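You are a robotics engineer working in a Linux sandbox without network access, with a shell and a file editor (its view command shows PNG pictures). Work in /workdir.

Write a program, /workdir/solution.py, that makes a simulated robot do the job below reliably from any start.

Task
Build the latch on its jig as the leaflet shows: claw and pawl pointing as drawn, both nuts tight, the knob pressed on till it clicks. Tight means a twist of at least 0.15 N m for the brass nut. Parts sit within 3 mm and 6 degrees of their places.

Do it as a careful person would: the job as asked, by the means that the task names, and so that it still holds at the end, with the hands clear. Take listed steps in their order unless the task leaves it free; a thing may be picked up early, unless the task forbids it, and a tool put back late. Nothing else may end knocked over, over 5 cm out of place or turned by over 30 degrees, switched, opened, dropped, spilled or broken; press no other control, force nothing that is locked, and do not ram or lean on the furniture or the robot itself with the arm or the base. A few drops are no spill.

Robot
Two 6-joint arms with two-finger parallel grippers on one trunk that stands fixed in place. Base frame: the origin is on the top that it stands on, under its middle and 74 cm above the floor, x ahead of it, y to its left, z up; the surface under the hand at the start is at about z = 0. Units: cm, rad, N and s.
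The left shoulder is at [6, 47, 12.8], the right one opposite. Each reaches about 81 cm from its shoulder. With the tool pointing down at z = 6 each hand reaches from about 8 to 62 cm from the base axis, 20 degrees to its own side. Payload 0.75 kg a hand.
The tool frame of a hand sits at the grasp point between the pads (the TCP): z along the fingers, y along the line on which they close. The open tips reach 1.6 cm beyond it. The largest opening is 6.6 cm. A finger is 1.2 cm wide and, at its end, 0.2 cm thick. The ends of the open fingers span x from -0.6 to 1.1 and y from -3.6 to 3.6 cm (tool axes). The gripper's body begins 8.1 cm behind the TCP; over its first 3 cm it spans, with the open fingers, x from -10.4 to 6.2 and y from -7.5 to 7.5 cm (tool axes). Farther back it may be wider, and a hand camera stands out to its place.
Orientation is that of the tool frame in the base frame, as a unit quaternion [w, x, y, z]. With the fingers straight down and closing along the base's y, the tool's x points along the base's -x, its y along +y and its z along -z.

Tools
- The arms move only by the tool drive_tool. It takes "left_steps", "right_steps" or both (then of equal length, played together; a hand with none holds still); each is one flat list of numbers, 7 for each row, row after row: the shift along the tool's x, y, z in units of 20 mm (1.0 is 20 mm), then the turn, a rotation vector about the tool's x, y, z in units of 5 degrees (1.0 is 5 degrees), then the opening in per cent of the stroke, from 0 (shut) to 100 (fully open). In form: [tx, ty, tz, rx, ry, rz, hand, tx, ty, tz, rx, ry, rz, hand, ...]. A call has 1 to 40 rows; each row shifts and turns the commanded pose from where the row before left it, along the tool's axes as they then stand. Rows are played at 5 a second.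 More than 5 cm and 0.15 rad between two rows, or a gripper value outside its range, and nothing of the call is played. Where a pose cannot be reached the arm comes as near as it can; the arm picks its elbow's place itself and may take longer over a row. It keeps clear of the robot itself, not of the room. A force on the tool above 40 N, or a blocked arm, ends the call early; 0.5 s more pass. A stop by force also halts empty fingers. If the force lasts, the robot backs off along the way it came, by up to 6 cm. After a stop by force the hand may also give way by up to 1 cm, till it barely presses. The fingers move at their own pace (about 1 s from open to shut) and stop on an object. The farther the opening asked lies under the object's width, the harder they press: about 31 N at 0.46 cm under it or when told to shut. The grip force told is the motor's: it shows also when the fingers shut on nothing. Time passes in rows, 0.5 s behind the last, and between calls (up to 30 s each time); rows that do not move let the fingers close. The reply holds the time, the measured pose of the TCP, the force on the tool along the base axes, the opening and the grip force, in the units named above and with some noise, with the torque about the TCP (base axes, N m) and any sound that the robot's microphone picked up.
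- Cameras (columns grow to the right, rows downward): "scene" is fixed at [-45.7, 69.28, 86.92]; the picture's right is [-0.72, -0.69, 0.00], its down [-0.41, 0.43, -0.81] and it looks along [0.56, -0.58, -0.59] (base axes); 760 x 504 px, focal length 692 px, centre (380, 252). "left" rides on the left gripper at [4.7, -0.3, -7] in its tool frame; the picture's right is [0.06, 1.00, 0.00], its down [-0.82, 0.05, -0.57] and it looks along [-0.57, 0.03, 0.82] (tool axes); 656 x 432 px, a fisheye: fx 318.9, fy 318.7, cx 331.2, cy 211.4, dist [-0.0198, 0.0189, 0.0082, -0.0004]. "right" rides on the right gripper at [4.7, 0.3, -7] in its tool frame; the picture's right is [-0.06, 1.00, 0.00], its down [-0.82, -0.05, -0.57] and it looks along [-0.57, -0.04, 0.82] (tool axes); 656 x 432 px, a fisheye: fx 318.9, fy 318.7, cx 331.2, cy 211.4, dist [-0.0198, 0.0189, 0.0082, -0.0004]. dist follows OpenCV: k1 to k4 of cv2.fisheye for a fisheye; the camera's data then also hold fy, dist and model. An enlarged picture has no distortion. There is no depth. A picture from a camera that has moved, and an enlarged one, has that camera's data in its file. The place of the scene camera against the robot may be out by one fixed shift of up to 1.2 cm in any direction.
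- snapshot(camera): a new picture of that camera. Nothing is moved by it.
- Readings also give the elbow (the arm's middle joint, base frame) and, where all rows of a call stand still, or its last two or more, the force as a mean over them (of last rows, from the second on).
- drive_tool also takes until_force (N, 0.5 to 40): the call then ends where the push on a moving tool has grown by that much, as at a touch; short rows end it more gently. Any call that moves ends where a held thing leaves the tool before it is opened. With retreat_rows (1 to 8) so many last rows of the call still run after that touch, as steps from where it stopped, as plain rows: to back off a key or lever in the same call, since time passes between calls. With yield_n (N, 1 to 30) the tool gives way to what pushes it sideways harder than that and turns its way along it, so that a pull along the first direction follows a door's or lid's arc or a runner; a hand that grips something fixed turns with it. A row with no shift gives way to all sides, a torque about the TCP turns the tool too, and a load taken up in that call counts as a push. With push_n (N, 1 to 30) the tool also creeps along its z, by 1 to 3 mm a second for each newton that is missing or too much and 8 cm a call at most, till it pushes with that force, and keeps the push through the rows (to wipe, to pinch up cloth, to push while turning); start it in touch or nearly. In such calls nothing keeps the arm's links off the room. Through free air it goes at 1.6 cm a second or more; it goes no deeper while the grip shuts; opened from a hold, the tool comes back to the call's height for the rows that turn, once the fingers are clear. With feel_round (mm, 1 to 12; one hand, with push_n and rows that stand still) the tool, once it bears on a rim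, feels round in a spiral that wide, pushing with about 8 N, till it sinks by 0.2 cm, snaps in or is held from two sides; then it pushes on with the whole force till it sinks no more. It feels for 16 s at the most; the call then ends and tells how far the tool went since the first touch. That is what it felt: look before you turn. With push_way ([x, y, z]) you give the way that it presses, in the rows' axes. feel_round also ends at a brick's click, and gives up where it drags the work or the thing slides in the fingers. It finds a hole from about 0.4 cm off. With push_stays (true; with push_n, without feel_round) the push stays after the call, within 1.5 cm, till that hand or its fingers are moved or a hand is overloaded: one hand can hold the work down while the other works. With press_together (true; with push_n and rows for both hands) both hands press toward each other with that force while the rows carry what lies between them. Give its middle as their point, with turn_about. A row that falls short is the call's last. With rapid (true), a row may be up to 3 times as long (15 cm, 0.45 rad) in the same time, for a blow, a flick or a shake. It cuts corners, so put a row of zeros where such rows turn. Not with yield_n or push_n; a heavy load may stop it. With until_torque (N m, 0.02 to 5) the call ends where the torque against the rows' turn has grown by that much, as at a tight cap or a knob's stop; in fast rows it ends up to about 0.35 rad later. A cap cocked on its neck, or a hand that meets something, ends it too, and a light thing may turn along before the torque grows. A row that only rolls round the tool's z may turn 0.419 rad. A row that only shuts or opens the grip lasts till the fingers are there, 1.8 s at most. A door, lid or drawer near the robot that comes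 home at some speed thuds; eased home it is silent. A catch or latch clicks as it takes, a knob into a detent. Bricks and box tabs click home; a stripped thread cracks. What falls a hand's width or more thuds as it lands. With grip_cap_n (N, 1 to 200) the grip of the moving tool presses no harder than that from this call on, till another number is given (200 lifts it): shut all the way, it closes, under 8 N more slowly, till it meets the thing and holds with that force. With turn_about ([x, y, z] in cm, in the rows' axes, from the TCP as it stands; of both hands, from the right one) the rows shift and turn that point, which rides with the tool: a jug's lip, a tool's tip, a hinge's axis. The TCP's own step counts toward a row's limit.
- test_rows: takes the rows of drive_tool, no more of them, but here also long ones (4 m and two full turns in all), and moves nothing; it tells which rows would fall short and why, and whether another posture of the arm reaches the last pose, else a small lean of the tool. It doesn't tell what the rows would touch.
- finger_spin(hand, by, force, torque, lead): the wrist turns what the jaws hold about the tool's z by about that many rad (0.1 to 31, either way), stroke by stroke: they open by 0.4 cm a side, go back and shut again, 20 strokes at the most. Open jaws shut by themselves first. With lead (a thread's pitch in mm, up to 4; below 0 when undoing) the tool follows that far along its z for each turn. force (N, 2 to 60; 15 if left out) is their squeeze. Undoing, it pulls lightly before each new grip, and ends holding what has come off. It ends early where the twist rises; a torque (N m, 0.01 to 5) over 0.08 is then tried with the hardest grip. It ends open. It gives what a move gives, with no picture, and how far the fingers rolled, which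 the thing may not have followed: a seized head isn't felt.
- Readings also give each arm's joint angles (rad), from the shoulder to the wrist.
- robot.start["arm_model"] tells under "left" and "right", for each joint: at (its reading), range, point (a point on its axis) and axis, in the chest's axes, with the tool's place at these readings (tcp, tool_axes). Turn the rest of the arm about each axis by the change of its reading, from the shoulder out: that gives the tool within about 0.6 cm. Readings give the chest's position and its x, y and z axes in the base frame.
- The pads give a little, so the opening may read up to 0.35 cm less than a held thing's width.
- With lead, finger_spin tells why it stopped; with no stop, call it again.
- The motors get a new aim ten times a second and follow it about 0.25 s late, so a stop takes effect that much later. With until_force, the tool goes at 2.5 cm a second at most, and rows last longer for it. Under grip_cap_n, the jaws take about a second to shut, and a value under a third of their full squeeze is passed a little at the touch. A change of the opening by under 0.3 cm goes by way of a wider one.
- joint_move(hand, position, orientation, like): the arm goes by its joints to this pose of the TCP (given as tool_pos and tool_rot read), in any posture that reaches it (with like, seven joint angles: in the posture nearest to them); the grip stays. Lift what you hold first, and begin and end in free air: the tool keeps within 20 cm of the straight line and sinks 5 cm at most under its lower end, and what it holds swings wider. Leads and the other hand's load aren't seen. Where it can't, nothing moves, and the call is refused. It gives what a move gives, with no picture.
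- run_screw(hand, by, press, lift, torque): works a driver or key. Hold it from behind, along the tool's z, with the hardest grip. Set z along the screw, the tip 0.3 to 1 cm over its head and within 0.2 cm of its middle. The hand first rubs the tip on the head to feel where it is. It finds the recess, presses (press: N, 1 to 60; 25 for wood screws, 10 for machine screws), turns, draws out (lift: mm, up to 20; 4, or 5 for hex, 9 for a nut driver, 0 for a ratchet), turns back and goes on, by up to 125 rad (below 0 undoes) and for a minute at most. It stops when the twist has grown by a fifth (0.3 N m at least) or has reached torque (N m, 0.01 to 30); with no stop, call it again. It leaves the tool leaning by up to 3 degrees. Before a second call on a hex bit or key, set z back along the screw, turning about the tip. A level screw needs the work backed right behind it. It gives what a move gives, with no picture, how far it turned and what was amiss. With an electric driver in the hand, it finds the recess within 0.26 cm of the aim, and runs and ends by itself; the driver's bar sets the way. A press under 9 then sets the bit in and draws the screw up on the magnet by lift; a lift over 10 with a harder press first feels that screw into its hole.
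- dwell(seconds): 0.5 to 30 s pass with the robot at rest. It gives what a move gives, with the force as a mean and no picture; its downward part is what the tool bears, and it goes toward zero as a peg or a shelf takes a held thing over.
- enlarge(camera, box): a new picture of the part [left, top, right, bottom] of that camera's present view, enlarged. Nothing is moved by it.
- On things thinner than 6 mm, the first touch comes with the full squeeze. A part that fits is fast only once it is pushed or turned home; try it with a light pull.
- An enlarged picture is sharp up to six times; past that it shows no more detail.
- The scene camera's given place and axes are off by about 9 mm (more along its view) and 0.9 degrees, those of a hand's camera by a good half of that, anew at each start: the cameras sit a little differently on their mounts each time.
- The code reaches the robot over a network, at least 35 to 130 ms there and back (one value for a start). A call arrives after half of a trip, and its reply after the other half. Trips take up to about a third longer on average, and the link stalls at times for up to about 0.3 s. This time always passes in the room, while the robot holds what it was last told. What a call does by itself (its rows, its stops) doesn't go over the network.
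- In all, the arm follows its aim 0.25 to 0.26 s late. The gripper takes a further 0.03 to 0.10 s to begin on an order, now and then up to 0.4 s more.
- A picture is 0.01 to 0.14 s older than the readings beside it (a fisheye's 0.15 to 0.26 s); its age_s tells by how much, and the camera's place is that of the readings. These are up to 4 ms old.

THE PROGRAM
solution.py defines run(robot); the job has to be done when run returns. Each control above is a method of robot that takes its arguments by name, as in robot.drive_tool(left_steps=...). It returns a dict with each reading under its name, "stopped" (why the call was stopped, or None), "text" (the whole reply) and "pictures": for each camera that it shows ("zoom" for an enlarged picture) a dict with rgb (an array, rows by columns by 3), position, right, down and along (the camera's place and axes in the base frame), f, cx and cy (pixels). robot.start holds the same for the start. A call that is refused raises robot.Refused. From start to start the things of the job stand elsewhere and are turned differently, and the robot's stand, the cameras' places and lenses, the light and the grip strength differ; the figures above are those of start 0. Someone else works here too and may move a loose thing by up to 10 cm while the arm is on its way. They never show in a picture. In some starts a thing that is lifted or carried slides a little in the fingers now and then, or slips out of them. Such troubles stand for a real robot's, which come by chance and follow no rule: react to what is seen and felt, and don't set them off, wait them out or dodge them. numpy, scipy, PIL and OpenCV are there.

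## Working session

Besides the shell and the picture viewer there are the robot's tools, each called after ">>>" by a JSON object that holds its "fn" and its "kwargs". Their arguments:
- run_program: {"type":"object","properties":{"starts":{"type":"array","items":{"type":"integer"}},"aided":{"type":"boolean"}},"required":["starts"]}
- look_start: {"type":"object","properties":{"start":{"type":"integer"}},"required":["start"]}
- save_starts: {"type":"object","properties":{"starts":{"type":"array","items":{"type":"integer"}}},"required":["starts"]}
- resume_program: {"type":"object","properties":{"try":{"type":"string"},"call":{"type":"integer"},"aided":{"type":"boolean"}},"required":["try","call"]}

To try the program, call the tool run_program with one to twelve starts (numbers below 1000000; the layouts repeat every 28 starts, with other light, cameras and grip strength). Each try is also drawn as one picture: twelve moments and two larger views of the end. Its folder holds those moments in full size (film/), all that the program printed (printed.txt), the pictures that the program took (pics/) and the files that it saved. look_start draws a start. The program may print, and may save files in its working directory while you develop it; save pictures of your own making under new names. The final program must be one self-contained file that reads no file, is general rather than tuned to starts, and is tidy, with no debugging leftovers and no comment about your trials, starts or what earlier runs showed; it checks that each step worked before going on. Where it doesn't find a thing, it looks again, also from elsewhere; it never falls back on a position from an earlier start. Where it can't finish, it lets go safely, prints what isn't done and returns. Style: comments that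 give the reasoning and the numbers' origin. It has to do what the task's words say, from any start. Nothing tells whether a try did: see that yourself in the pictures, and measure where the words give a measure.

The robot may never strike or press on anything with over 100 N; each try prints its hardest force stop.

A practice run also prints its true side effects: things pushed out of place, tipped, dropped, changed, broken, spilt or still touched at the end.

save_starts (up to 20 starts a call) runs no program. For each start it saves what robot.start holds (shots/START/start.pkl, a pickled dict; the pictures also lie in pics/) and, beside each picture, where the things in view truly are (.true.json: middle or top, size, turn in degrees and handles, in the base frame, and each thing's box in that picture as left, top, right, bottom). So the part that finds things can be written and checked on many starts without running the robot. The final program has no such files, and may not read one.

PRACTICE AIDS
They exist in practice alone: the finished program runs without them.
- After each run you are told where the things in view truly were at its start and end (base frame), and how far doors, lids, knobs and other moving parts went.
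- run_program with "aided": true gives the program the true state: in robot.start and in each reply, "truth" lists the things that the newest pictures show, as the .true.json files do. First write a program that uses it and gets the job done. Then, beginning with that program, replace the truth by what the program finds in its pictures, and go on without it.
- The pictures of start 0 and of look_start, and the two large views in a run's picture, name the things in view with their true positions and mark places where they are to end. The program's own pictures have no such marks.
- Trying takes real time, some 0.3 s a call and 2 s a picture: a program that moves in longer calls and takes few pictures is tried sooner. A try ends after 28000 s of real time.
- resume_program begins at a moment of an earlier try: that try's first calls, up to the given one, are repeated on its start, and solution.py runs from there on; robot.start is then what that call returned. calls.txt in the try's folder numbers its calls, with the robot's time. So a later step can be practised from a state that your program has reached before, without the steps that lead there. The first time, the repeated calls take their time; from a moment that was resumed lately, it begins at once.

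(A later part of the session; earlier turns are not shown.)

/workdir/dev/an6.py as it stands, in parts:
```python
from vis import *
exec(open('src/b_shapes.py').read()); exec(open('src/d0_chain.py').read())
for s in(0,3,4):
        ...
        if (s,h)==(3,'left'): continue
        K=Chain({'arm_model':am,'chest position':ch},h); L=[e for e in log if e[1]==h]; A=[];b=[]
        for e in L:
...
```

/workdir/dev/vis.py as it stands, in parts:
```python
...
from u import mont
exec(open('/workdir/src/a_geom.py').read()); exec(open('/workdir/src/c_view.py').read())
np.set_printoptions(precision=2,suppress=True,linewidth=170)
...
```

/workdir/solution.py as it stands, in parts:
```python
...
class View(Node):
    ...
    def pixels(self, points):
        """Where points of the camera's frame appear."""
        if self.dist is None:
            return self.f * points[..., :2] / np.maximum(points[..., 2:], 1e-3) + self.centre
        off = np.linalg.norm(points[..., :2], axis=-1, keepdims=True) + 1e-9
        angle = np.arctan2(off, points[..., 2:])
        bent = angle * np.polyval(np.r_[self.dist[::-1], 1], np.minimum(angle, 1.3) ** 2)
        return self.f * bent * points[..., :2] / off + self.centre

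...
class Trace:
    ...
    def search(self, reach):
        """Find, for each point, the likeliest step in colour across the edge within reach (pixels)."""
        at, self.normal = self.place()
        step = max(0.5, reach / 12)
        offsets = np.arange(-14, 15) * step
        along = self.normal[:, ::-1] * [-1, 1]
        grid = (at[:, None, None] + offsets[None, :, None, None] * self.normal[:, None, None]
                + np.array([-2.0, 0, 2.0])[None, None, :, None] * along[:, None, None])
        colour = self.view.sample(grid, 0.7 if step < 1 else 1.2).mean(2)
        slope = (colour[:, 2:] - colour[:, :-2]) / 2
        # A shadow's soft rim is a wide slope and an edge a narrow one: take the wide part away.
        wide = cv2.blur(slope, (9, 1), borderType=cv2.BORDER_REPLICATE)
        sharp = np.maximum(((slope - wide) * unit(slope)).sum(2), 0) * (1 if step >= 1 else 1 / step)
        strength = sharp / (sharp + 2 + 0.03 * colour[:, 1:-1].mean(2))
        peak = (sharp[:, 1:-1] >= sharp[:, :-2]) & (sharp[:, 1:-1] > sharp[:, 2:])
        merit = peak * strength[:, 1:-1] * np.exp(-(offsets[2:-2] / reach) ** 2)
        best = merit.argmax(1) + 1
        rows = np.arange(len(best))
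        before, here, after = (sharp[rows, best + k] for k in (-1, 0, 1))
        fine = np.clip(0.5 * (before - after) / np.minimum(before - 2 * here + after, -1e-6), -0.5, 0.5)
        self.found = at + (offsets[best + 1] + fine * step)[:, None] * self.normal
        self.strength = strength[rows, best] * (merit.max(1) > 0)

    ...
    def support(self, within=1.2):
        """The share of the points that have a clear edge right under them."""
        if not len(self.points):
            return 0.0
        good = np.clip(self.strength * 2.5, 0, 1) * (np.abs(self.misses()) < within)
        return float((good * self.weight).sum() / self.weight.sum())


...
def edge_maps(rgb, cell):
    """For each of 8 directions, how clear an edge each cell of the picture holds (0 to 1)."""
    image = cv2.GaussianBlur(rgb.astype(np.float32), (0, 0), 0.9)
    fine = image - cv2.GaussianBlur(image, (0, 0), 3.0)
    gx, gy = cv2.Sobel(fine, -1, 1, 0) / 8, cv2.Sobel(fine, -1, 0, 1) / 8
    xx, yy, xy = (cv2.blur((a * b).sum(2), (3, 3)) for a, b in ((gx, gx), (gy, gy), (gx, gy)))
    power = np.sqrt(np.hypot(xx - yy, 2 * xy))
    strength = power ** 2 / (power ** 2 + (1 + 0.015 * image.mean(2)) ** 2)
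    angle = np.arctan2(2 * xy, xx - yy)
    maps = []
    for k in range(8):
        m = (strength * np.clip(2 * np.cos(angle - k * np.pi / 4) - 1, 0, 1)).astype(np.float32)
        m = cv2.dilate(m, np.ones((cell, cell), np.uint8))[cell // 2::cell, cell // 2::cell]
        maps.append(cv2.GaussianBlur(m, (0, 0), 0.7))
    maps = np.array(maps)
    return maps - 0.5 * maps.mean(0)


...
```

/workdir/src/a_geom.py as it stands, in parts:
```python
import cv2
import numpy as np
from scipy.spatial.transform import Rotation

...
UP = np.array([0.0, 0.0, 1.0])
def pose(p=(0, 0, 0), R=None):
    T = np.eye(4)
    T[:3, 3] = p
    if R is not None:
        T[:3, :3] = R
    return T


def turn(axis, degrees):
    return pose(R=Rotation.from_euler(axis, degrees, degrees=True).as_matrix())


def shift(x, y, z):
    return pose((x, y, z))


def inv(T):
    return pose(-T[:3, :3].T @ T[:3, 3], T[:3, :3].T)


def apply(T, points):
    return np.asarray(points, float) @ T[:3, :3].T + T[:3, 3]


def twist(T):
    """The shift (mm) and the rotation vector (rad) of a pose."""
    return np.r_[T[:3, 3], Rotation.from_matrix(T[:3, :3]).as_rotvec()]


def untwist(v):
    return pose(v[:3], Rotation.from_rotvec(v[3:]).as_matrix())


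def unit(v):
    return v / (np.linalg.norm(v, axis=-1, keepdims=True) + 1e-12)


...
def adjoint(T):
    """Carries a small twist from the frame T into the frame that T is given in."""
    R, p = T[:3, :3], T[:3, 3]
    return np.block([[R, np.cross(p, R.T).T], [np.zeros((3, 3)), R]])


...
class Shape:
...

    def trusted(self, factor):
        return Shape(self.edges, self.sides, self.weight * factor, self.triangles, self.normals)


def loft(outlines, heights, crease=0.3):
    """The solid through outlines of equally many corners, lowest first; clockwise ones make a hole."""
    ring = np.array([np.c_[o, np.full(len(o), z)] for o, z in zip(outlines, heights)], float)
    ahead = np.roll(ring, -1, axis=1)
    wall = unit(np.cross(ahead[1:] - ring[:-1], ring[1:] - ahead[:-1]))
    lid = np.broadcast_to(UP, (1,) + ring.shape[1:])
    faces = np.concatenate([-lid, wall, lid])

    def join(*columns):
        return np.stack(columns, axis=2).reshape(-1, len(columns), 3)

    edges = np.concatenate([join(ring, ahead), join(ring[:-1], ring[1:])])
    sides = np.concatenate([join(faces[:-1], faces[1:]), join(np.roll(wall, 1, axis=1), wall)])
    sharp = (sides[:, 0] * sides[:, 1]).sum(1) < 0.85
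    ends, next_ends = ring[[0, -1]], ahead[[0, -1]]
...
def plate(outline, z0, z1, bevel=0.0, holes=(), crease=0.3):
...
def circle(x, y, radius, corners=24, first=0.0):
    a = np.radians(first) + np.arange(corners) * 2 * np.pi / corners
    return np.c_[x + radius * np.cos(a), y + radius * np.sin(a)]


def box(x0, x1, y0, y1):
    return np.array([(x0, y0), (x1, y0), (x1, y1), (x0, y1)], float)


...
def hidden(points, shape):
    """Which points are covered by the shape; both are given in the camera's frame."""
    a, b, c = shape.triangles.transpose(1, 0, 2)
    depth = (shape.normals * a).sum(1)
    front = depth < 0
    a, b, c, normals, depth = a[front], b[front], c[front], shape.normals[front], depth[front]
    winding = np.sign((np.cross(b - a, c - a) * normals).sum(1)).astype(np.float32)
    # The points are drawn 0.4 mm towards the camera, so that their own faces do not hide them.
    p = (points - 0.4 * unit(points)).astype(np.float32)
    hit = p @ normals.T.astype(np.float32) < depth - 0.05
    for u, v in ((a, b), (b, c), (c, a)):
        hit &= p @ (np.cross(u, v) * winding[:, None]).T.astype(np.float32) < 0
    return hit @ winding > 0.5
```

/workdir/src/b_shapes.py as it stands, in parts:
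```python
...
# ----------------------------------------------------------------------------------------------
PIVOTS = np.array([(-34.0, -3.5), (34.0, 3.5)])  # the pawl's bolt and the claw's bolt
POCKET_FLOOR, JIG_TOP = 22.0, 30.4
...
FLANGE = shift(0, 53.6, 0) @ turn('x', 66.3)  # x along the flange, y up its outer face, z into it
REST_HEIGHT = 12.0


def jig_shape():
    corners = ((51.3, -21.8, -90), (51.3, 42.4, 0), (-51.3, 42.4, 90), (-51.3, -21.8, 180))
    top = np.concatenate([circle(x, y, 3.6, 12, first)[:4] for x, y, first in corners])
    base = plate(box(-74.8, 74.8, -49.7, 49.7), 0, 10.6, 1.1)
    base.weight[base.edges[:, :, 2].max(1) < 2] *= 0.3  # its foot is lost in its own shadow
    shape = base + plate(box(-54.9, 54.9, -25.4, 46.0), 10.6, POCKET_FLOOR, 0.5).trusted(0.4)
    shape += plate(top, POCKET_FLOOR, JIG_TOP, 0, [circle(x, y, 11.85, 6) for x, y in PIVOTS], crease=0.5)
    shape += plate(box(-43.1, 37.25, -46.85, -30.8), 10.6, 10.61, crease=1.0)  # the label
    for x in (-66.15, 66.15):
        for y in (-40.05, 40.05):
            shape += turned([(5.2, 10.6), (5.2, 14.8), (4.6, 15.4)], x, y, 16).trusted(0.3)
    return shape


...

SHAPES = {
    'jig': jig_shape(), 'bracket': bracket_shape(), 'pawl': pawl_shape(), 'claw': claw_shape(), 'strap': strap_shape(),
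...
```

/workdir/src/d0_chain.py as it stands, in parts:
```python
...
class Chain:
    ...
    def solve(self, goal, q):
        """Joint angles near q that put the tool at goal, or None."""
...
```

```bash
cd /workdir; mkdir -p old; cp src/*.py old/; python3 - <<'E'
s=open('src/a_geom.py').read()
s=s.replace('''def turn(axis, degrees):
    return pose(R=Rotation.from_euler(axis, degrees, degrees=True).as_matrix())
''','''def turn(axis, degrees):
    i, j = {'x': (1, 2), 'y': (2, 0), 'z': (0, 1)}[axis]
    T = np.eye(4)
    T[i, i] = T[j, j] = math.cos(math.radians(degrees))
    T[j, i] = math.sin(math.radians(degrees))
    T[i, j] = -T[j, i]
    return T
''').replace('import cv2\n','import itertools\nimport math\n\nimport cv2\n').replace('from scipy.spatial.transform','from scipy.linalg import block_diag\nfrom scipy.spatial.transform')
s=s.replace('''    def trusted(self, factor):
        return Shape(self.edges, self.sides, self.weight * factor, self.triangles, self.normals)
''','''    def trusted(self, factor):
        return Shape(self.edges, self.sides, self.weight * factor, self.triangles, self.normals)

    def corners(self):
        return self.edges.reshape(-1, 3)

    def middle(self):
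        return (self.corners().min(0) + self.corners().max(0)) / 2

    def radius(self):
        return np.linalg.norm(self.corners() - self.middle(), axis=1).max()

    def dots(self, spacing):
        """Points along the edges, about so far apart."""
        counts = (np.linalg.norm(self.edges[:, 1] - self.edges[:, 0], axis=1) / spacing).astype(int) + 2
        points = np.concatenate([np.linspace(a, b, n) for (a, b), n in zip(self.edges, counts)])
        return points[np.unique(np.round(points / spacing), axis=0, return_index=True)[1]]
''')
open('src/a_geom.py','w').write(s)
s=open('src/b_shapes.py').read()
s=s.replace("PIVOTS = np.array([(-34.0, -3.5), (34.0, 3.5)])","PIVOTS = np.array([(-34.05, -3.5), (34.05, 3.5)])")
s=s.replace("box(-74.8, 74.8, -49.7, 49.7), 0, 10.6, 1.1)","box(-74.7, 74.7, -49.2, 49.9), -0.2, 10.7, 0.9)")
s=s.replace("box(-54.9, 54.9, -25.4, 46.0), 10.6, POCKET_FLOOR, 0.5)","box(-54.9, 54.9, -25.4, 46.1), 10.7, POCKET_FLOOR)")
s=s.replace("((51.3, -21.8, -90), (51.3, 42.4, 0), (-51.3, 42.4, 90), (-51.3, -21.8, 180))","((51.2, -21.6, -90), (51.2, 42.4, 0), (-51.2, 42.4, 90), (-51.2, -21.6, 180))").replace("circle(x, y, 3.6, 12, first)","circle(x, y, 3.7, 12, first)")
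s=s.replace("circle(x, y, 11.85, 6)","circle(x, y, 11.8, 6)").replace("box(-43.1, 37.25, -46.85, -30.8), 10.6, 10.61","box(-43.15, 37.15, -46.8, -30.7), 10.7, 10.71").replace("(-40.05, 40.05)","(-39.65, 40.25)").replace("(5.2, 10.6)","(5.2, 10.7)")
s=s.replace('''SHAPES = {''','''def rest_shape(length):
    """Two bars and the low link between them, on which the bracket or the strap lies ready."""
    return (plate(box(-30, -20, -length / 2, length / 2), 0, REST_HEIGHT, 0.4)
            + plate(box(20, 30, -length / 2, length / 2), 0, REST_HEIGHT, 0.4)
            + plate(box(-20, 20, -5, 5), 0, 6, 0.4).trusted(0.3))


def leaflet_shape():
    """The board, leaning back from the middle of its foot."""
    return plate(box(-210, 210, 0, 297), -2, 0, crease=1.0).at(turn('x', 63))


def fingers_shape(opening, slack=0.0):
    """Both fingers in the tool's frame, each grown by slack. Only their wedges are true to size."""
    wedge = [(-26, -15.85, 16.95, 3.95, 19.0), (TIP, -1.2, 8.8, -0.15, 1.55)]  # z, x from, to, y from, to
    root = [(-62, -18, 22, 7.5, 27), (-54, -24, 29, 7, 27), (-46, -23, 30, 6, 26), (-38, -20, 21, 5.2, 23), wedge[0]]
    fingers = []
    for side, (levels, trust) in itertools.product((1, -1), ((wedge, 1), (root, 0))):
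        outlines = [box(x0 - slack, x1 + slack, *sorted(side * (opening / 2 + y) for y in (y0 - slack, y1 + slack)))
                    for _, x0, x1, y0, y1 in levels]
        fingers.append(loft(outlines, [level[0] + slack for level in levels], 0.5).trusted(trust))
    shape = sum(fingers[1:], fingers[0])
    shape.weight[shape.edges[:, :, 2].max(1) < -20] = 0
    return shape


SHAPES = {
    'leaflet': leaflet_shape(), 'bracket rest': rest_shape(60), 'strap rest': rest_shape(40),''').replace("REST_HEIGHT = 12.0\n","REST_HEIGHT = 12.0\nTIP = 14.5  # how far the fingers' ends lie beyond the TCP\n")
open('src/b_shapes.py','w').write(s)
E
cat > src/c_view.py <<'E'


# ----------------------------------------------------------------------------------------------
# Pictures, and fitting the shapes' edges to them.
# ----------------------------------------------------------------------------------------------
class Body:
    """A shape at a pose."""

    def __init__(self, shape, T):
        self.shape, self.T = shape, T


class View:
    """A pinhole picture; T is the camera's pose (x right, y down, z along the view)."""

    def __init__(self, picture):
        self.T = self.told = camera_pose(picture)
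        self.rgb = np.asarray(picture['rgb'])[..., :3]
        self.size = np.array(self.rgb.shape[1::-1])
        self.f = float(picture['f'])
        self.centre = np.array([picture['cx'], picture['cy']]) - 0.5
        self.cache = {}

    def pixels(self, points):
        """Where points of the camera's frame appear."""
        return self.f * points[..., :2] / np.maximum(points[..., 2:], 1e-3) + self.centre

    def project(self, points):
        return self.pixels(apply(inv(self.T), points))

    def on_level(self, pixels, height=0.0):
        """Where the rays through these pixels meet the level of that height."""
        rays = np.insert((pixels - self.centre) / self.f, 2, 1.0, axis=-1) @ self.T[:3, :3].T
        return self.T[:3, 3] + rays * (height - self.T[2, 3]) / np.minimum(rays[..., 2:], -1e-3)

    def scale(self, point):
        """Pixels per mm at that point."""
        return self.f / max(apply(inv(self.T), point)[2], 10.0)

    def inside(self, pixels, margin=3):
        return ((pixels > margin) & (pixels < self.size - 1 - margin)).all(-1)

    def sample(self, pixels, blur):
        if blur not in self.cache:
            self.cache[blur] = cv2.GaussianBlur(self.rgb.astype(np.float32), (0, 0), blur)
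        grid = pixels.reshape(len(pixels), -1, 2).astype(np.float32)
        colours = cv2.remap(self.cache[blur], grid, None, cv2.INTER_LINEAR, borderMode=cv2.BORDER_REPLICATE)
        return colours.reshape(pixels.shape[:-1] + (3,))

    def edge_maps(self, cell):
        """For each of 8 directions, how clear an edge each cell of the picture holds (0 to 1)."""
        if 'edges' not in self.cache:
            image = cv2.GaussianBlur(self.rgb.astype(np.float32), (0, 0), 0.9)
            fine = image - cv2.GaussianBlur(image, (0, 0), 3.0)
            gx, gy = cv2.Sobel(fine, -1, 1, 0) / 8, cv2.Sobel(fine, -1, 0, 1) / 8
            xx, yy, xy = (cv2.blur((a * b).sum(2), (3, 3)) for a, b in ((gx, gx), (gy, gy), (gx, gy)))
            power = np.hypot(xx - yy, 2 * xy)
            strength, angle = power / (power + (1 + 0.015 * image.mean(2)) ** 2), np.arctan2(2 * xy, xx - yy)
            self.cache['edges'] = [strength * np.clip(2 * np.cos(angle - k * math.pi / 4) - 1, 0, 1) for k in range(8)]
        if ('edges', cell) not in self.cache:
            pooled = [cv2.dilate(m, np.ones((cell, cell), np.uint8))[cell // 2::cell, cell // 2::cell]
                      for m in self.cache['edges']]
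            maps = np.array([cv2.GaussianBlur(m, (0, 0), 0.7) for m in pooled])
            self.cache['edges', cell] = maps - 0.5 * maps.mean(0)  # clutter has edges in all directions
        return self.cache['edges', cell]

    def silhouette(self, body):
        """The pixels that a body covers."""
        shape = body.shape.at(inv(self.T) @ body.T)
        a, b, c = shape.triangles.transpose(1, 0, 2)
        front = ((shape.normals * a).sum(1) < 0) & (shape.triangles[:, :, 2].min(1) > 1)
        solid = (np.cross(b - a, c - a) * shape.normals).sum(1) > 0
        corners = np.round(np.clip(self.pixels(shape.triangles), -9000, 9000)).astype(np.int32)
        mask = np.zeros(self.size[::-1], np.uint8)
        for triangle in corners[front & solid]:
            cv2.fillConvexPoly(mask, triangle, 1)
        return mask > 0


def camera_pose(picture):
    axes = np.array([picture['right'], picture['down'], picture['along']], float).T
    return pose(np.array(picture['position']) * 10, Rotation.from_matrix(axes).as_matrix())


class Trace:
    """Points along the edges of a body that a view should show, where other bodies do not cover them."""

    def __init__(self, view, body, others=(), most=600):
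        self.view, self.body = view, body
        shape = body.shape.at(inv(view.T) @ body.T)
        facing = (shape.sides * shape.edges[:, :1]).sum(2) < 0
        weight = np.where(facing[:, 0] != facing[:, 1], shape.weight[:, 0], shape.weight[:, 1] * facing[:, 0])
        ends = view.pixels(shape.edges)
        length = np.linalg.norm(ends[:, 1] - ends[:, 0], axis=1)
        length = np.minimum(length, 3000) * (weight > 0) * (shape.edges[:, :, 2].min(1) > 10)
        total = np.cumsum(length)
        spacing = max(np.clip(total[-1] / 150, 2, 5), total[-1] / (3 * most))
        marks = np.arange(spacing / 2, total[-1], spacing)
        index = np.searchsorted(total, marks)
        part = (1 - (total[index] - marks) / length[index])[:, None]
        points = shape.edges[index, 0] * (1 - part) + shape.edges[index, 1] * part
        keep = np.flatnonzero(~hidden(points, shape))
        possible = weight[index[keep]].sum()
        keep = keep[view.inside(view.pixels(points[keep]))]
        for other in others:
            if other is not body and len(keep):
                keep = keep[~hidden(points[keep], other.shape.at(inv(view.T) @ other.T))]
        self.shown = weight[index[keep]].sum() / max(possible, 1e-9)
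        keep = keep[::len(keep) // most + 1]
        self.weight = weight[index[keep]]
        a, b = body.shape.edges[index[keep]].transpose(1, 0, 2)
        self.points, self.along = a + part[keep] * (b - a), unit(b - a)
        self.scale = view.scale(apply(body.T, body.shape.middle()))

    def place(self):
        """The points' pixels and the edges' normals there, at the body's present pose."""
        T = inv(self.view.T) @ self.body.T
        at = self.view.pixels(apply(T, self.points))
        along = unit(self.view.pixels(apply(T, self.points + 0.1 * self.along)) - at)
        return at, along[:, ::-1] * [-1, 1]

    def slide(self, reach):
        """The shift in the picture (pixels) that lays the edges best onto it, and its merit."""
        if not len(self.points):
            return np.zeros(2), 0.0
        at, normal = self.place()
        cell = int(np.clip(round(reach / 14), 2, 6))
        n = int(reach / cell) + 1
        if ('padded', cell, n) not in self.view.cache:
            self.view.cache['padded', cell, n] = np.pad(self.view.edge_maps(cell), ((0, 0), (n, n + 1), (n, n + 1)))
        windows = np.lib.stride_tricks.sliding_window_view(
            self.view.cache['padded', cell, n], (2 * n + 1, 2 * n + 1), axis=(1, 2))
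        bins = np.round(np.arctan2(normal[:, 1], normal[:, 0]) * 8 / np.pi).astype(int) % 8
        x, y = ((at + 0.5) // cell).astype(int).T
        merit = np.tensordot(self.weight.astype(np.float32), windows[bins, y, x], 1) / (self.weight.sum() + 5)
        away = np.arange(-n, n + 1) / n
        merit *= 1 - 0.1 * (away[:, None] ** 2 + away[None] ** 2)
        row, column = np.unravel_index(merit.argmax(), merit.shape)
        return np.array([column - n, row - n], float) * cell, float(merit.max())

    def search(self, reach):
        """Find, for each point, the likeliest step in colour across the edge within reach (pixels)."""
        at, self.normal = self.place()
        step = max(0.5, reach / 12)
        offsets = np.arange(-14, 15) * step
        along = self.normal[:, ::-1] * [-1, 1]
        grid = (at[:, None, None] + offsets[None, :, None, None] * self.normal[:, None, None]
                + np.array([-2.0, 0, 2.0])[None, None, :, None] * along[:, None, None])
        colour = self.view.sample(grid, 0.7 if step < 1 else 1.2).mean(2)
        slope = (colour[:, 2:] - colour[:, :-2]) / 2
        # A shadow's soft rim is a wide slope and an edge a narrow one: take the wide part away.
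        wide = cv2.blur(slope, (9, 1), borderType=cv2.BORDER_REPLICATE)
        sharp = np.maximum(((slope - wide) * unit(slope)).sum(2), 0) / min(step, 1)
        strength = sharp / (sharp + 2 + 0.03 * colour[:, 1:-1].mean(2))
        peak = (sharp[:, 1:-1] >= sharp[:, :-2]) & (sharp[:, 1:-1] > sharp[:, 2:])
        merit = peak * strength[:, 1:-1] * np.exp(-(offsets[2:-2] / reach) ** 2)
        best = merit.argmax(1) + 1
        rows = np.arange(len(best))
        before, here, after = (sharp[rows, best + k] for k in (-1, 0, 1))
        fine = np.clip(0.5 * (before - after) / np.minimum(before - 2 * here + after, -1e-6), -0.5, 0.5)
        self.found = at + (offsets[best + 1] + fine * step)[:, None] * self.normal
        self.strength = strength[rows, best] * (merit.max(1) > 0)

    def misses(self):
        return ((self.view.project(apply(self.body.T, self.points)) - self.found) * self.normal).sum(1)

    def pull(self, reach):
        """Normal equations (H, g) for a small twist of the body that would remove the misses."""
        misses = self.misses()
        slopes = np.einsum('ni,nij->nj', self.normal, pixel_slopes(self.view, self.body.T, self.points))
        # An edge is good to half a pixel and 0.12 mm of shape; its points share these errors,
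        # so a whole body counts for no more than 25 independent ones.
        error = max(math.hypot(0.5, 0.12 * self.scale), 0.25 * reach)
        weight = self.weight * np.clip(2.5 * self.strength, 0, 1) / (1 + (misses / (1.6 * error)) ** 2) ** 2
        weight *= min(0.3, 25 / self.weight.sum()) / error ** 2
        return slopes.T @ (slopes * weight[:, None]), slopes.T @ (misses * weight)

    def support(self):
        """The share of the points that have a clear edge right under them."""
        if not len(self.points):
            return 0.0
        good = np.clip(2.5 * self.strength, 0, 1) * (np.abs(self.misses()) < max(1.1, 0.3 * self.scale))
        return float((good * self.weight).sum() / (self.weight.sum() + 2))


def pixel_slopes(view, T, points):
    """How the pixels of a body's points move with a small twist of the body, as (n, 2, 6)."""
    to_camera = inv(view.T) @ T
    p = apply(to_camera, points)
    R = to_camera[:3, :3]
    shifts = view.f / p[:, 2, None, None] * (R[:2] - (p[:, :2] / p[:, 2:])[:, :, None] * R[2])
    return np.concatenate([shifts, np.cross(points[:, None], shifts)], axis=2)


def likeliest(view, shape, poses, covariance, reach, others=()):
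    """Slide each of the poses over the picture; returns them as moved, the best first, with their merits."""
    tried = []
    for T in poses:
        trace = Trace(view, Body(shape, T), others, most=200)
        pixels, merit = trace.slide(reach)
        G = pixel_slopes(view, T, shape.middle()[None])[0][:, :3]
        C = covariance[:3, :3]
        tried.append((merit, T @ shift(*C @ G.T @ np.linalg.solve(G @ C @ G.T + np.eye(2), pixels))))
    return sorted(tried, key=lambda pair: -pair[0])


def fit(view, bodies, expected, covariance, others, reach):
    """Pull the bodies' edges onto the picture, searching less far in each round.

    They were expected at these poses, with that joint covariance. Returns their traces.
    """
    prior = np.linalg.inv(covariance)
    for i, r in enumerate([r for r in (17, 12, 9, 6, 4, 3, 2.5, 2.5) if r <= reach]):
        if i % 3 == 0:
            traces = [Trace(view, body, list(bodies) + list(others)) for body in bodies]
        for trace in traces:
            if len(trace.points):
                trace.search(r)
        for _ in range(3):
            H, g = zip(*(t.pull(r) if len(t.points) else (np.zeros((6, 6)), np.zeros(6)) for t in traces))
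            away = np.concatenate([twist(inv(T) @ body.T) for T, body in zip(expected, bodies)])
            change = np.linalg.solve(block_diag(*H) + prior, -np.concatenate(g) - prior @ away)
            for body, step in zip(bodies, change.reshape(-1, 6)):
                body.T = body.T @ untwist(step)
    return traces


def spread(T, about, mm, degrees, axes=None):
    """The covariance of a pose's twist, for errors of a point of the body along the base's or other axes."""
    sigma = np.r_[np.broadcast_to(mm, 3), np.radians(np.broadcast_to(degrees, 3))]
    carry = adjoint(inv(T) @ pose(apply(T, about), axes))
    return carry @ np.diag(sigma ** 2) @ carry.T
E
python3 - <<'E'
s=open('/workdir/src/a_geom.py').read()
s=s.replace('''    a, b, c = shape.triangles.transpose(1, 0, 2)
    depth = (shape.normals * a).sum(1)
''','''    corners = shape.triangles.reshape(-1, 3)
    if not len(points) or corners[:, 2].min() > points[:, 2].max():
        return np.zeros(len(points), bool)
    if corners[:, 2].min() > 1:
        rays, own = points[:, :2] / points[:, 2:], corners[:, :2] / corners[:, 2:]
        if (rays.min(0) > own.max(0)).any() or (rays.max(0) < own.min(0)).any():
            return np.zeros(len(points), bool)
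    a, b, c = shape.triangles.transpose(1, 0, 2)
    depth = (shape.normals * a).sum(1)
''')
open('/workdir/src/a_geom.py','w').write(s)
E
cat > src/d_arm.py <<'E'


# ----------------------------------------------------------------------------------------------
# The arms. Joint angles are in rad and always as read; poses of the tool are true ones.
# ----------------------------------------------------------------------------------------------
JOINTS = [0, 1, 3, 4, 5, 6]  # the third of the seven listed joints does not exist on these arms
DOWN = pose(R=np.diag([-1.0, 1.0, -1.0]))  # fingers straight down, closing along the base's y
STROKE = 66.0
# Usable ranges: inside the true ones, and away from the stretched elbow and the straight wrist.
LOWEST, HIGHEST = np.array([-2.2, -1.3, 0.5, -2.0, 0.35, -2.95]), np.array([2.2, 1.2, 3.0, 2.0, 2.1, 2.95])
# Measured with small steps of each joint: where it rests against its aim, how much farther friction
# holds it back (both in rad), and its stiffness (N mm per rad).
SAG = np.array([0, 19, 5, 0, 3, 0]) / 1000
FRICTION = np.array([3, 11, 4, 4, 3, 3.5]) / 1000
STIFFNESS = np.array([100, 120, 100, 25, 25, 25]) * 1000
# The hand as balls in the tool's frame (x, y, z, radius): rail, motor, wrist and the two cameras.
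HAND = np.array([(0, 50, -96, 34), (0, -50, -96, 34), (0, 0, -100, 40), (0, 0, -150, 45), (0, 0, -200, 45),
                 (47, 0, -80, 17), (-45, 0, -135, 25), (-77, 0, -112, 36)], float)


class Stopped(Exception):
    """The robot ended a move early."""


class Arm:
    """One arm: its joints, how far their readings are off, and where it has been told to be."""

    def __init__(self, robot, side):
        self.robot, self.side = robot, side
        model = robot.start['arm_model'][side]
        at, axes = np.array(model['at'])[JOINTS], np.array(model['axis'])[JOINTS]
        points = np.vstack([np.array(model['point'])[JOINTS], model['tcp']]) * 10
        self.shoulder = points[1] + np.array(robot.start['chest position']) * 10
        upper, fore, tool = np.diff(points[[1, 2, 4, 6]], axis=0)
        self.upper, self.fore, self.tool = np.linalg.norm([upper, fore, tool], axis=1)
        self.bend = math.acos(upper[2] / self.upper) - at[1]  # the upper arm's lean at a reading of zero
        self.sign = np.sign([axes[0][2], 1, 1, axes[3] @ fore, 1, axes[5] @ tool])
        # Offsets of the six joints, their give under weight, and the twist of the camera on its mount.
        self.errors = np.zeros(18)
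        self.load = None
        self.read(robot.start)
        self.camera_mount = inv(self.told) @ camera_pose(robot.start['pictures'][side])
        self.lag, self.heading = SAG.copy(), np.zeros(6)
        self.wanted, self.aim, self.aim_known = self.q, self.q - self.lag, False
        self.grip = 100.0

    # --- Geometry

    def frames(self, q):
        """The frames of the six joints, each with z along its link, and that of the tool."""
        a = np.degrees(q * self.sign)
        waist = shift(*self.shoulder) @ turn('z', a[0])
        upper = waist @ turn('y', a[1] + math.degrees(self.bend))
        fore = upper @ shift(0, 0, self.upper) @ turn('y', a[2] - math.degrees(self.bend))
        rolled = fore @ shift(0, 0, self.fore) @ turn('z', a[3])
        wrist = rolled @ turn('y', a[4])
        hand = wrist @ turn('z', a[5])
        return waist, upper, fore, rolled, wrist, hand, hand @ shift(0, 0, self.tool)

    def screws(self, q):
        """The twist, in the base frame, of a unit turn of each joint, as columns."""
        frames = self.frames(q)
        axes = np.array([T[:3, k] for T, k in zip(frames, (2, 1, 1, 2, 1, 2))]) * self.sign[:, None]
        return np.c_[np.cross([T[:3, 3] for T in frames[:6]], axes), axes].T

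    def torques(self, q, point, force):
        """The joints' torques (N mm) of a force at a point of the hand."""
        return self.screws(q).T @ np.r_[force, np.cross(point, force)]

    def weight_torques(self, q):
        """Roughly what the arm's own weight, some 15 N at the hand, asks of each joint (N m)."""
        return self.torques(q, apply(self.frames(q)[6], (0, 0, -130)), -15 * UP) / 1000

    def offsets(self, q):
        return self.errors[:6] + self.errors[6:12] * self.weight_torques(q)

    def pose_at(self, q):
        return self.frames(q + self.offsets(q))[6]

    def elbow_angles(self, out, up):
        """Shoulder and elbow for a wrist that far out from the shoulder and above it, or None."""
        cosine = (out ** 2 + up ** 2 - self.upper ** 2 - self.fore ** 2) / (2 * self.upper * self.fore)
        if abs(cosine) > 1:
            return None
        fold = math.acos(cosine)
        lean = math.atan2(out, up) - math.atan2(self.fore * math.sin(fold), self.upper + self.fore * cosine)
        return lean - self.bend, fold + self.bend

    def inverse(self, T):
        """The joint angles of the plain chain for a pose, elbow up, or None."""
        x, y, z = T[:3, 3] - self.tool * T[:3, 2] - self.shoulder
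        waist, angles = math.atan2(y, x), self.elbow_angles(math.hypot(x, y), z)
        if angles is None:
            return None
        R = (turn('z', math.degrees(waist)) @ turn('y', math.degrees(sum(angles)))).T @ T
        wrist = math.atan2(R[1, 2], R[0, 2]), math.acos(np.clip(R[2, 2], -1, 1)), math.atan2(R[2, 1], -R[2, 0])
        return np.r_[waist, angles, wrist] * self.sign

    def joints_for(self, T, slack=0.0):
        """The readings at which the tool truly is at T, or None if they are not usable."""
        q = self.inverse(T)
        if q is None:
            return None
        q = q - self.offsets(q)
        return q if (q > LOWEST - slack).all() and (q < HIGHEST + slack).all() else None

    def between(self, start, end, mm=30.0, rad=0.12):
        """Postures from start (left out) to end; the wrist's radius and height change evenly, so it never dips."""
        def polar(q):
            x, y, z = self.frames(q)[4][:3, 3] - self.shoulder
            return np.array([q[0], math.hypot(x, y), z, q[3], q[1] + q[2] + q[4], q[5]])

        a, b = polar(start), polar(end)
        change = np.abs(b - a)
        angles = change[3] + change[4]
        travel = math.hypot(change[0] * max(a[1], b[1]), change[1], change[2]) + self.tool * angles
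        count = max(math.ceil(travel / mm), math.ceil((change[0] + angles + change[5]) / rad), 1)
        path = []
        for waist, out, up, roll, pitch, spin in np.linspace(a, b, count + 1)[1:]:
            lean, fold = self.elbow_angles(out, up)
            path.append(np.array([waist, lean, fold, roll, pitch - lean - fold, spin]))
        return path

    def balls(self, q, opening):
        """Links, hand and the roots of the fingers as balls in the base frame; the links come first."""
        frames = self.frames(q + self.errors[:6])
        links = [np.r_[apply(frames[k], (0, 0, z)), r] for k, r in ((1, 45), (2, 38)) for z in (70, 140, 210, 280)]
        hand = np.vstack([HAND] + [(3, side * (opening / 2 + 15), -52, 30) for side in (1, -1)])
        return np.vstack([links, np.c_[apply(frames[6], hand[:, :3]), hand[:, 3]]]), frames[6]

    def foot(self):
        """The arm's foot as balls, from its plate up to the shoulder."""
        x, y, z = self.shoulder
        return np.vstack([np.c_[circle(x, y, 92, 16), np.zeros(16), np.full(16, 16)], (x, y, 40, 75), (x, y, z, 60)])

    # --- Readings

    def read(self, reply):
        w, x, y, z = reply[self.side + '_tool_rot']
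        self.told = pose(np.array(reply[self.side + '_tool_pos']) * 10, Rotation.from_quat([x, y, z, w]).as_matrix())
        # The pose is told more finely than the angles, so these are worked out from it.
        listed, q = np.array(reply[self.side + '_joint angles'])[JOINTS], self.inverse(self.told)
        self.q = q if q is not None and np.abs(q - listed).max() < 0.03 else listed
        self.opening = reply[self.side + '_opening'] * 10
        self.force = np.array(reply[self.side + '_wrist_force'])

    @property
    def T(self):
        return self.pose_at(self.q)

    def camera(self, told):
        """The true pose of the camera, from the one that a picture tells."""
        return self.T @ inv(self.frames(self.q)[6]) @ told @ untwist(self.errors[12:])

    def slopes(self):
        """The tool's twist in the base frame for a unit change of each joint's offset and give."""
        screws = self.screws(self.q + self.offsets(self.q))
        return np.c_[screws, screws * self.weight_torques(self.q)]

    def nudge(self, change):
        self.errors += change

    # --- Moves

    def call(self, control, **arguments):
        """Run one of the robot's controls. After a stop, the aim that the motors hold is no longer known."""
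        reply = getattr(self.robot, control)(**arguments)
        self.read(reply)
        if reply['stopped']:
            self.forget_aim()
        return reply

    def forget_aim(self):
        self.wanted, self.aim, self.aim_known, self.heading = self.q, self.q - self.lag, False, np.zeros(6)

    def restate_aim(self):
        """Rows are steps from the last aim; a joint move on the spot says outright where that is."""
        aim = self.aim
        T = self.frames(aim)[6]
        x, y, z, w = Rotation.from_matrix(T[:3, :3]).as_quat().tolist()
        reply = self.call('joint_move', hand=self.side, position=(T[:3, 3] / 10).tolist(), orientation=[w, x, y, z],
                          like=np.insert(aim, 2, 0).tolist())
        self.aim_known = not reply['stopped']

    def follow(self, path, push=0.0, rest=0):
        """Lead the joints through these postures, one a row, then stand for `rest` rows.

        Each aim leads by the joint's sag and, in the way that it turns, by its friction. A push
        (N, downwards) is asked of the joints by their stiffness: an aim that just lay lower would
        also swing the soft wrist, and shove the work sideways.
        """
        rows = []
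        for q in list(path) + [None] * rest:
            aim = self.aim
            if q is not None:
                self.heading = np.clip(self.heading + 2 * (q - self.wanted) / FRICTION, -1, 1)
                self.wanted = q
                aim = q - self.lag + FRICTION * self.heading
                aim = aim + self.torques(q, self.frames(q)[6][:3, 3], -push * UP) / STIFFNESS
            step = twist(inv(self.frames(self.aim)[6]) @ self.frames(aim)[6])
            pieces = max(1, math.ceil(np.linalg.norm(step[:3]) / 48), math.ceil(np.linalg.norm(step[3:]) / 0.145))
            stops = [self.frames(a)[6] for a in np.linspace(self.aim, aim, pieces + 1)]
            for before, after in itertools.pairwise(stops):
                step = twist(inv(before) @ after)
                rows.append([*step[:3] / 20, *np.degrees(step[3:]) / 5, self.grip])
            self.aim = aim
        for first in range(0, len(rows), 40):
            reply = self.call('drive_tool', **{self.side + '_steps': np.ravel(rows[first:first + 40]).tolist()})
            if reply['stopped']:
                raise Stopped(reply['stopped'])
        return reply

    def learn_lag(self, gain):
        """In free air, what is left between the readings and the wanted posture is more lag."""
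        self.lag = SAG + np.clip(self.lag - SAG + gain * (self.q - self.wanted), -0.05, 0.05)

    def set_opening(self, mm):
        self.grip = float(np.clip(100 * mm / STROKE, 0, 100))
        return self.follow([], rest=3)
E
cat > dev/t1.py <<'E'
import pickle,types
src=''.join(open(f'/workdir/src/{n}.py').read() for n in('a_geom','b_shapes','c_view','d_arm')); exec(src)
np.set_printoptions(precision=3,suppress=True,linewidth=170)
for s in range(0,28,3):
  st=pickle.load(open(f'shots/{s}/start.pkl','rb'))
  for h in('left','right'):
    a=Arm(types.SimpleNamespace(start=st),h); print(a.shoulder,a.upper.round(2),a.fore.round(2),a.tool.round(2),round(a.bend,4),a.sign,(a.q-np.array(st[h+'_joint angles'])[JOINTS])*1000,twist(a.camera_mount)[:3])
q=a.q; S=a.screws(q); T=a.frames(q)[6]
for j in range(6):
    d=twist(a.frames(q+1e-6*np.eye(6)[j])[6]@inv(T))/1e-6; print(np.abs(d-S[:,j]).max())
import time; t=time.time(); [a.joints_for(T) for _ in range(1000)]; print(time.time()-t)
E
python3 dev/t1.py
```

```text
[ 60. 470. 128.] 305.86 300.07 199.83 0.1959 [-1.  1.  1. -1.  1. -1.] [-0.039 -1.053  1.704 -1.631 -2.013  1.605] [ 47.454  -2.797 -70.667]
[  60. -470.  128.] 305.85 299.98 199.72 0.1958 [1. 1. 1. 1. 1. 1.] [ 0.189  0.416 -0.241  1.334 -1.231 -1.628] [ 47.142   3.259 -71.06 ]
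[ 60.  469.9 127.9] 305.88 300.04 199.83 0.1958 [-1.  1.  1. -1.  1. -1.] [-0.24   0.     0.034  0.82   1.552 -0.373] [ 47.587  -2.894 -70.473]
[  60.  -470.1  127.9] 305.9 300.06 199.71 0.2844 [1. 1. 1. 1. 1. 1.] [0. 0. 0. 0. 0. 0.] [ 47.003   3.151 -70.74 ]
[ 59.9 470.  128. ] 305.89 299.94 199.72 0.196 [-1.  1.  1. -1.  1. -1.] [-0.247  1.165 -1.    -0.039 -0.566 -0.418] [ 47.191  -2.942 -70.441]
[  59.9 -470.   128. ] 305.9 300.03 199.72 0.1961 [1. 1. 1. 1. 1. 1.] [ 0.619 -2.049  0.746  0.088 -1.932 -1.075] [ 47.361   2.827 -70.748]
[ 60.2 470.  128. ] 305.87 299.99 199.72 0.196 [-1.  1.  1. -1.  1. -1.] [ 0.248 -1.087  1.663  1.361 -1.637 -0.741] [ 47.333  -2.965 -70.155]
[  60.2 -470.   128. ] 305.84 300.06 199.74 0.1958 [1. 1. 1. 1. 1. 1.] [ 0.119  1.793 -2.349 -0.731  1.004 -1.142] [ 47.687   2.953 -70.481]
[ 60.1 470.  128.2] 305.91 300.04 199.82 0.1959 [-1.  1.  1. -1.  1. -1.] [ 1.137 -0.52   1.306 -0.973 -0.182 -0.2  ] [ 47.385  -3.011 -70.456]
[  60.1 -470.   128.2] 305.85 299.95 199.81 0.6675 [1. 1. 1. 1. 1. 1.] [0. 0. 0. 0. 0. 0.] [ 47.31    2.874 -70.749]
[ 60.2 470.  128. ] 305.85 300.08 199.73 0.1959 [-1.  1.  1. -1.  1. -1.] [ 1.448 -2.61   2.521 -1.879 -1.301  0.152] [ 46.937  -2.987 -70.273]
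[  60.2 -470.   128. ] 305.89 299.98 199.73 0.1961 [1. 1. 1. 1. 1. 1.] [ 0.512 -0.979  0.096  0.364 -0.617 -0.566] [ 47.148   2.691 -70.568]
[ 60.1 470.  127.9] 305.92 299.97 199.73 0.196 [-1.  1.  1. -1.  1. -1.] [ 0.954 -0.971  1.205 -1.094 -0.472  1.922] [ 47.293  -2.998 -70.478]
[  60.1 -470.   127.9] 305.92 300.02 199.72 0.196 [1. 1. 1. 1. 1. 1.] [ 0.503 -0.547  0.46  -0.037 -1.657 -0.044] [ 47.445   2.767 -70.852]
[ 60. 470. 128.] 305.87 300.05 199.72 0.196 [-1.  1.  1. -1.  1. -1.] [ 0.847 -1.776  0.694 -0.964 -2.315  1.696] [ 47.085  -2.91  -70.46 ]
[  60. -470.  128.] 305.9 300.0 199.71 0.1958 [1. 1. 1. 1. 1. 1.] [-0.409 -0.66   1.809  0.083 -3.188  0.451] [ 47.302   2.911 -70.543]
[ 59.9 470.  128.1] 305.88 300.04 199.83 0.1959 [-1.  1.  1. -1.  1. -1.] [-0.9   -0.994  2.004  0.613 -0.809  0.16 ] [ 47.391  -3.242 -70.272]
[  59.9 -470.   128.1] 305.88 299.98 199.72 0.196 [1. 1. 1. 1. 1. 1.] [ 0.302  1.011 -2.064  0.768 -0.297 -0.007] [ 47.289   2.749 -70.847]
[ 60.  469.9 128. ] 305.88 300.01 199.73 0.1957 [-1.  1.  1. -1.  1. -1.] [ 1.17  -2.522  3.631 -0.018 -2.628  0.165] [ 47.143  -3.054 -70.281]
[  60.  -470.1  128. ] 305.89 299.95 199.82 0.3571 [1. 1. 1. 1. 1. 1.] [0. 0. 0. 0. 0. 0.] [ 47.144   2.768 -70.557]
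0.00023506658180849627
6.998789154977203e-05
0.00021638765593934295
0.0002199846029498076
0.0002267222143359504
0.0001717866230137588
0.7292764186859131
```

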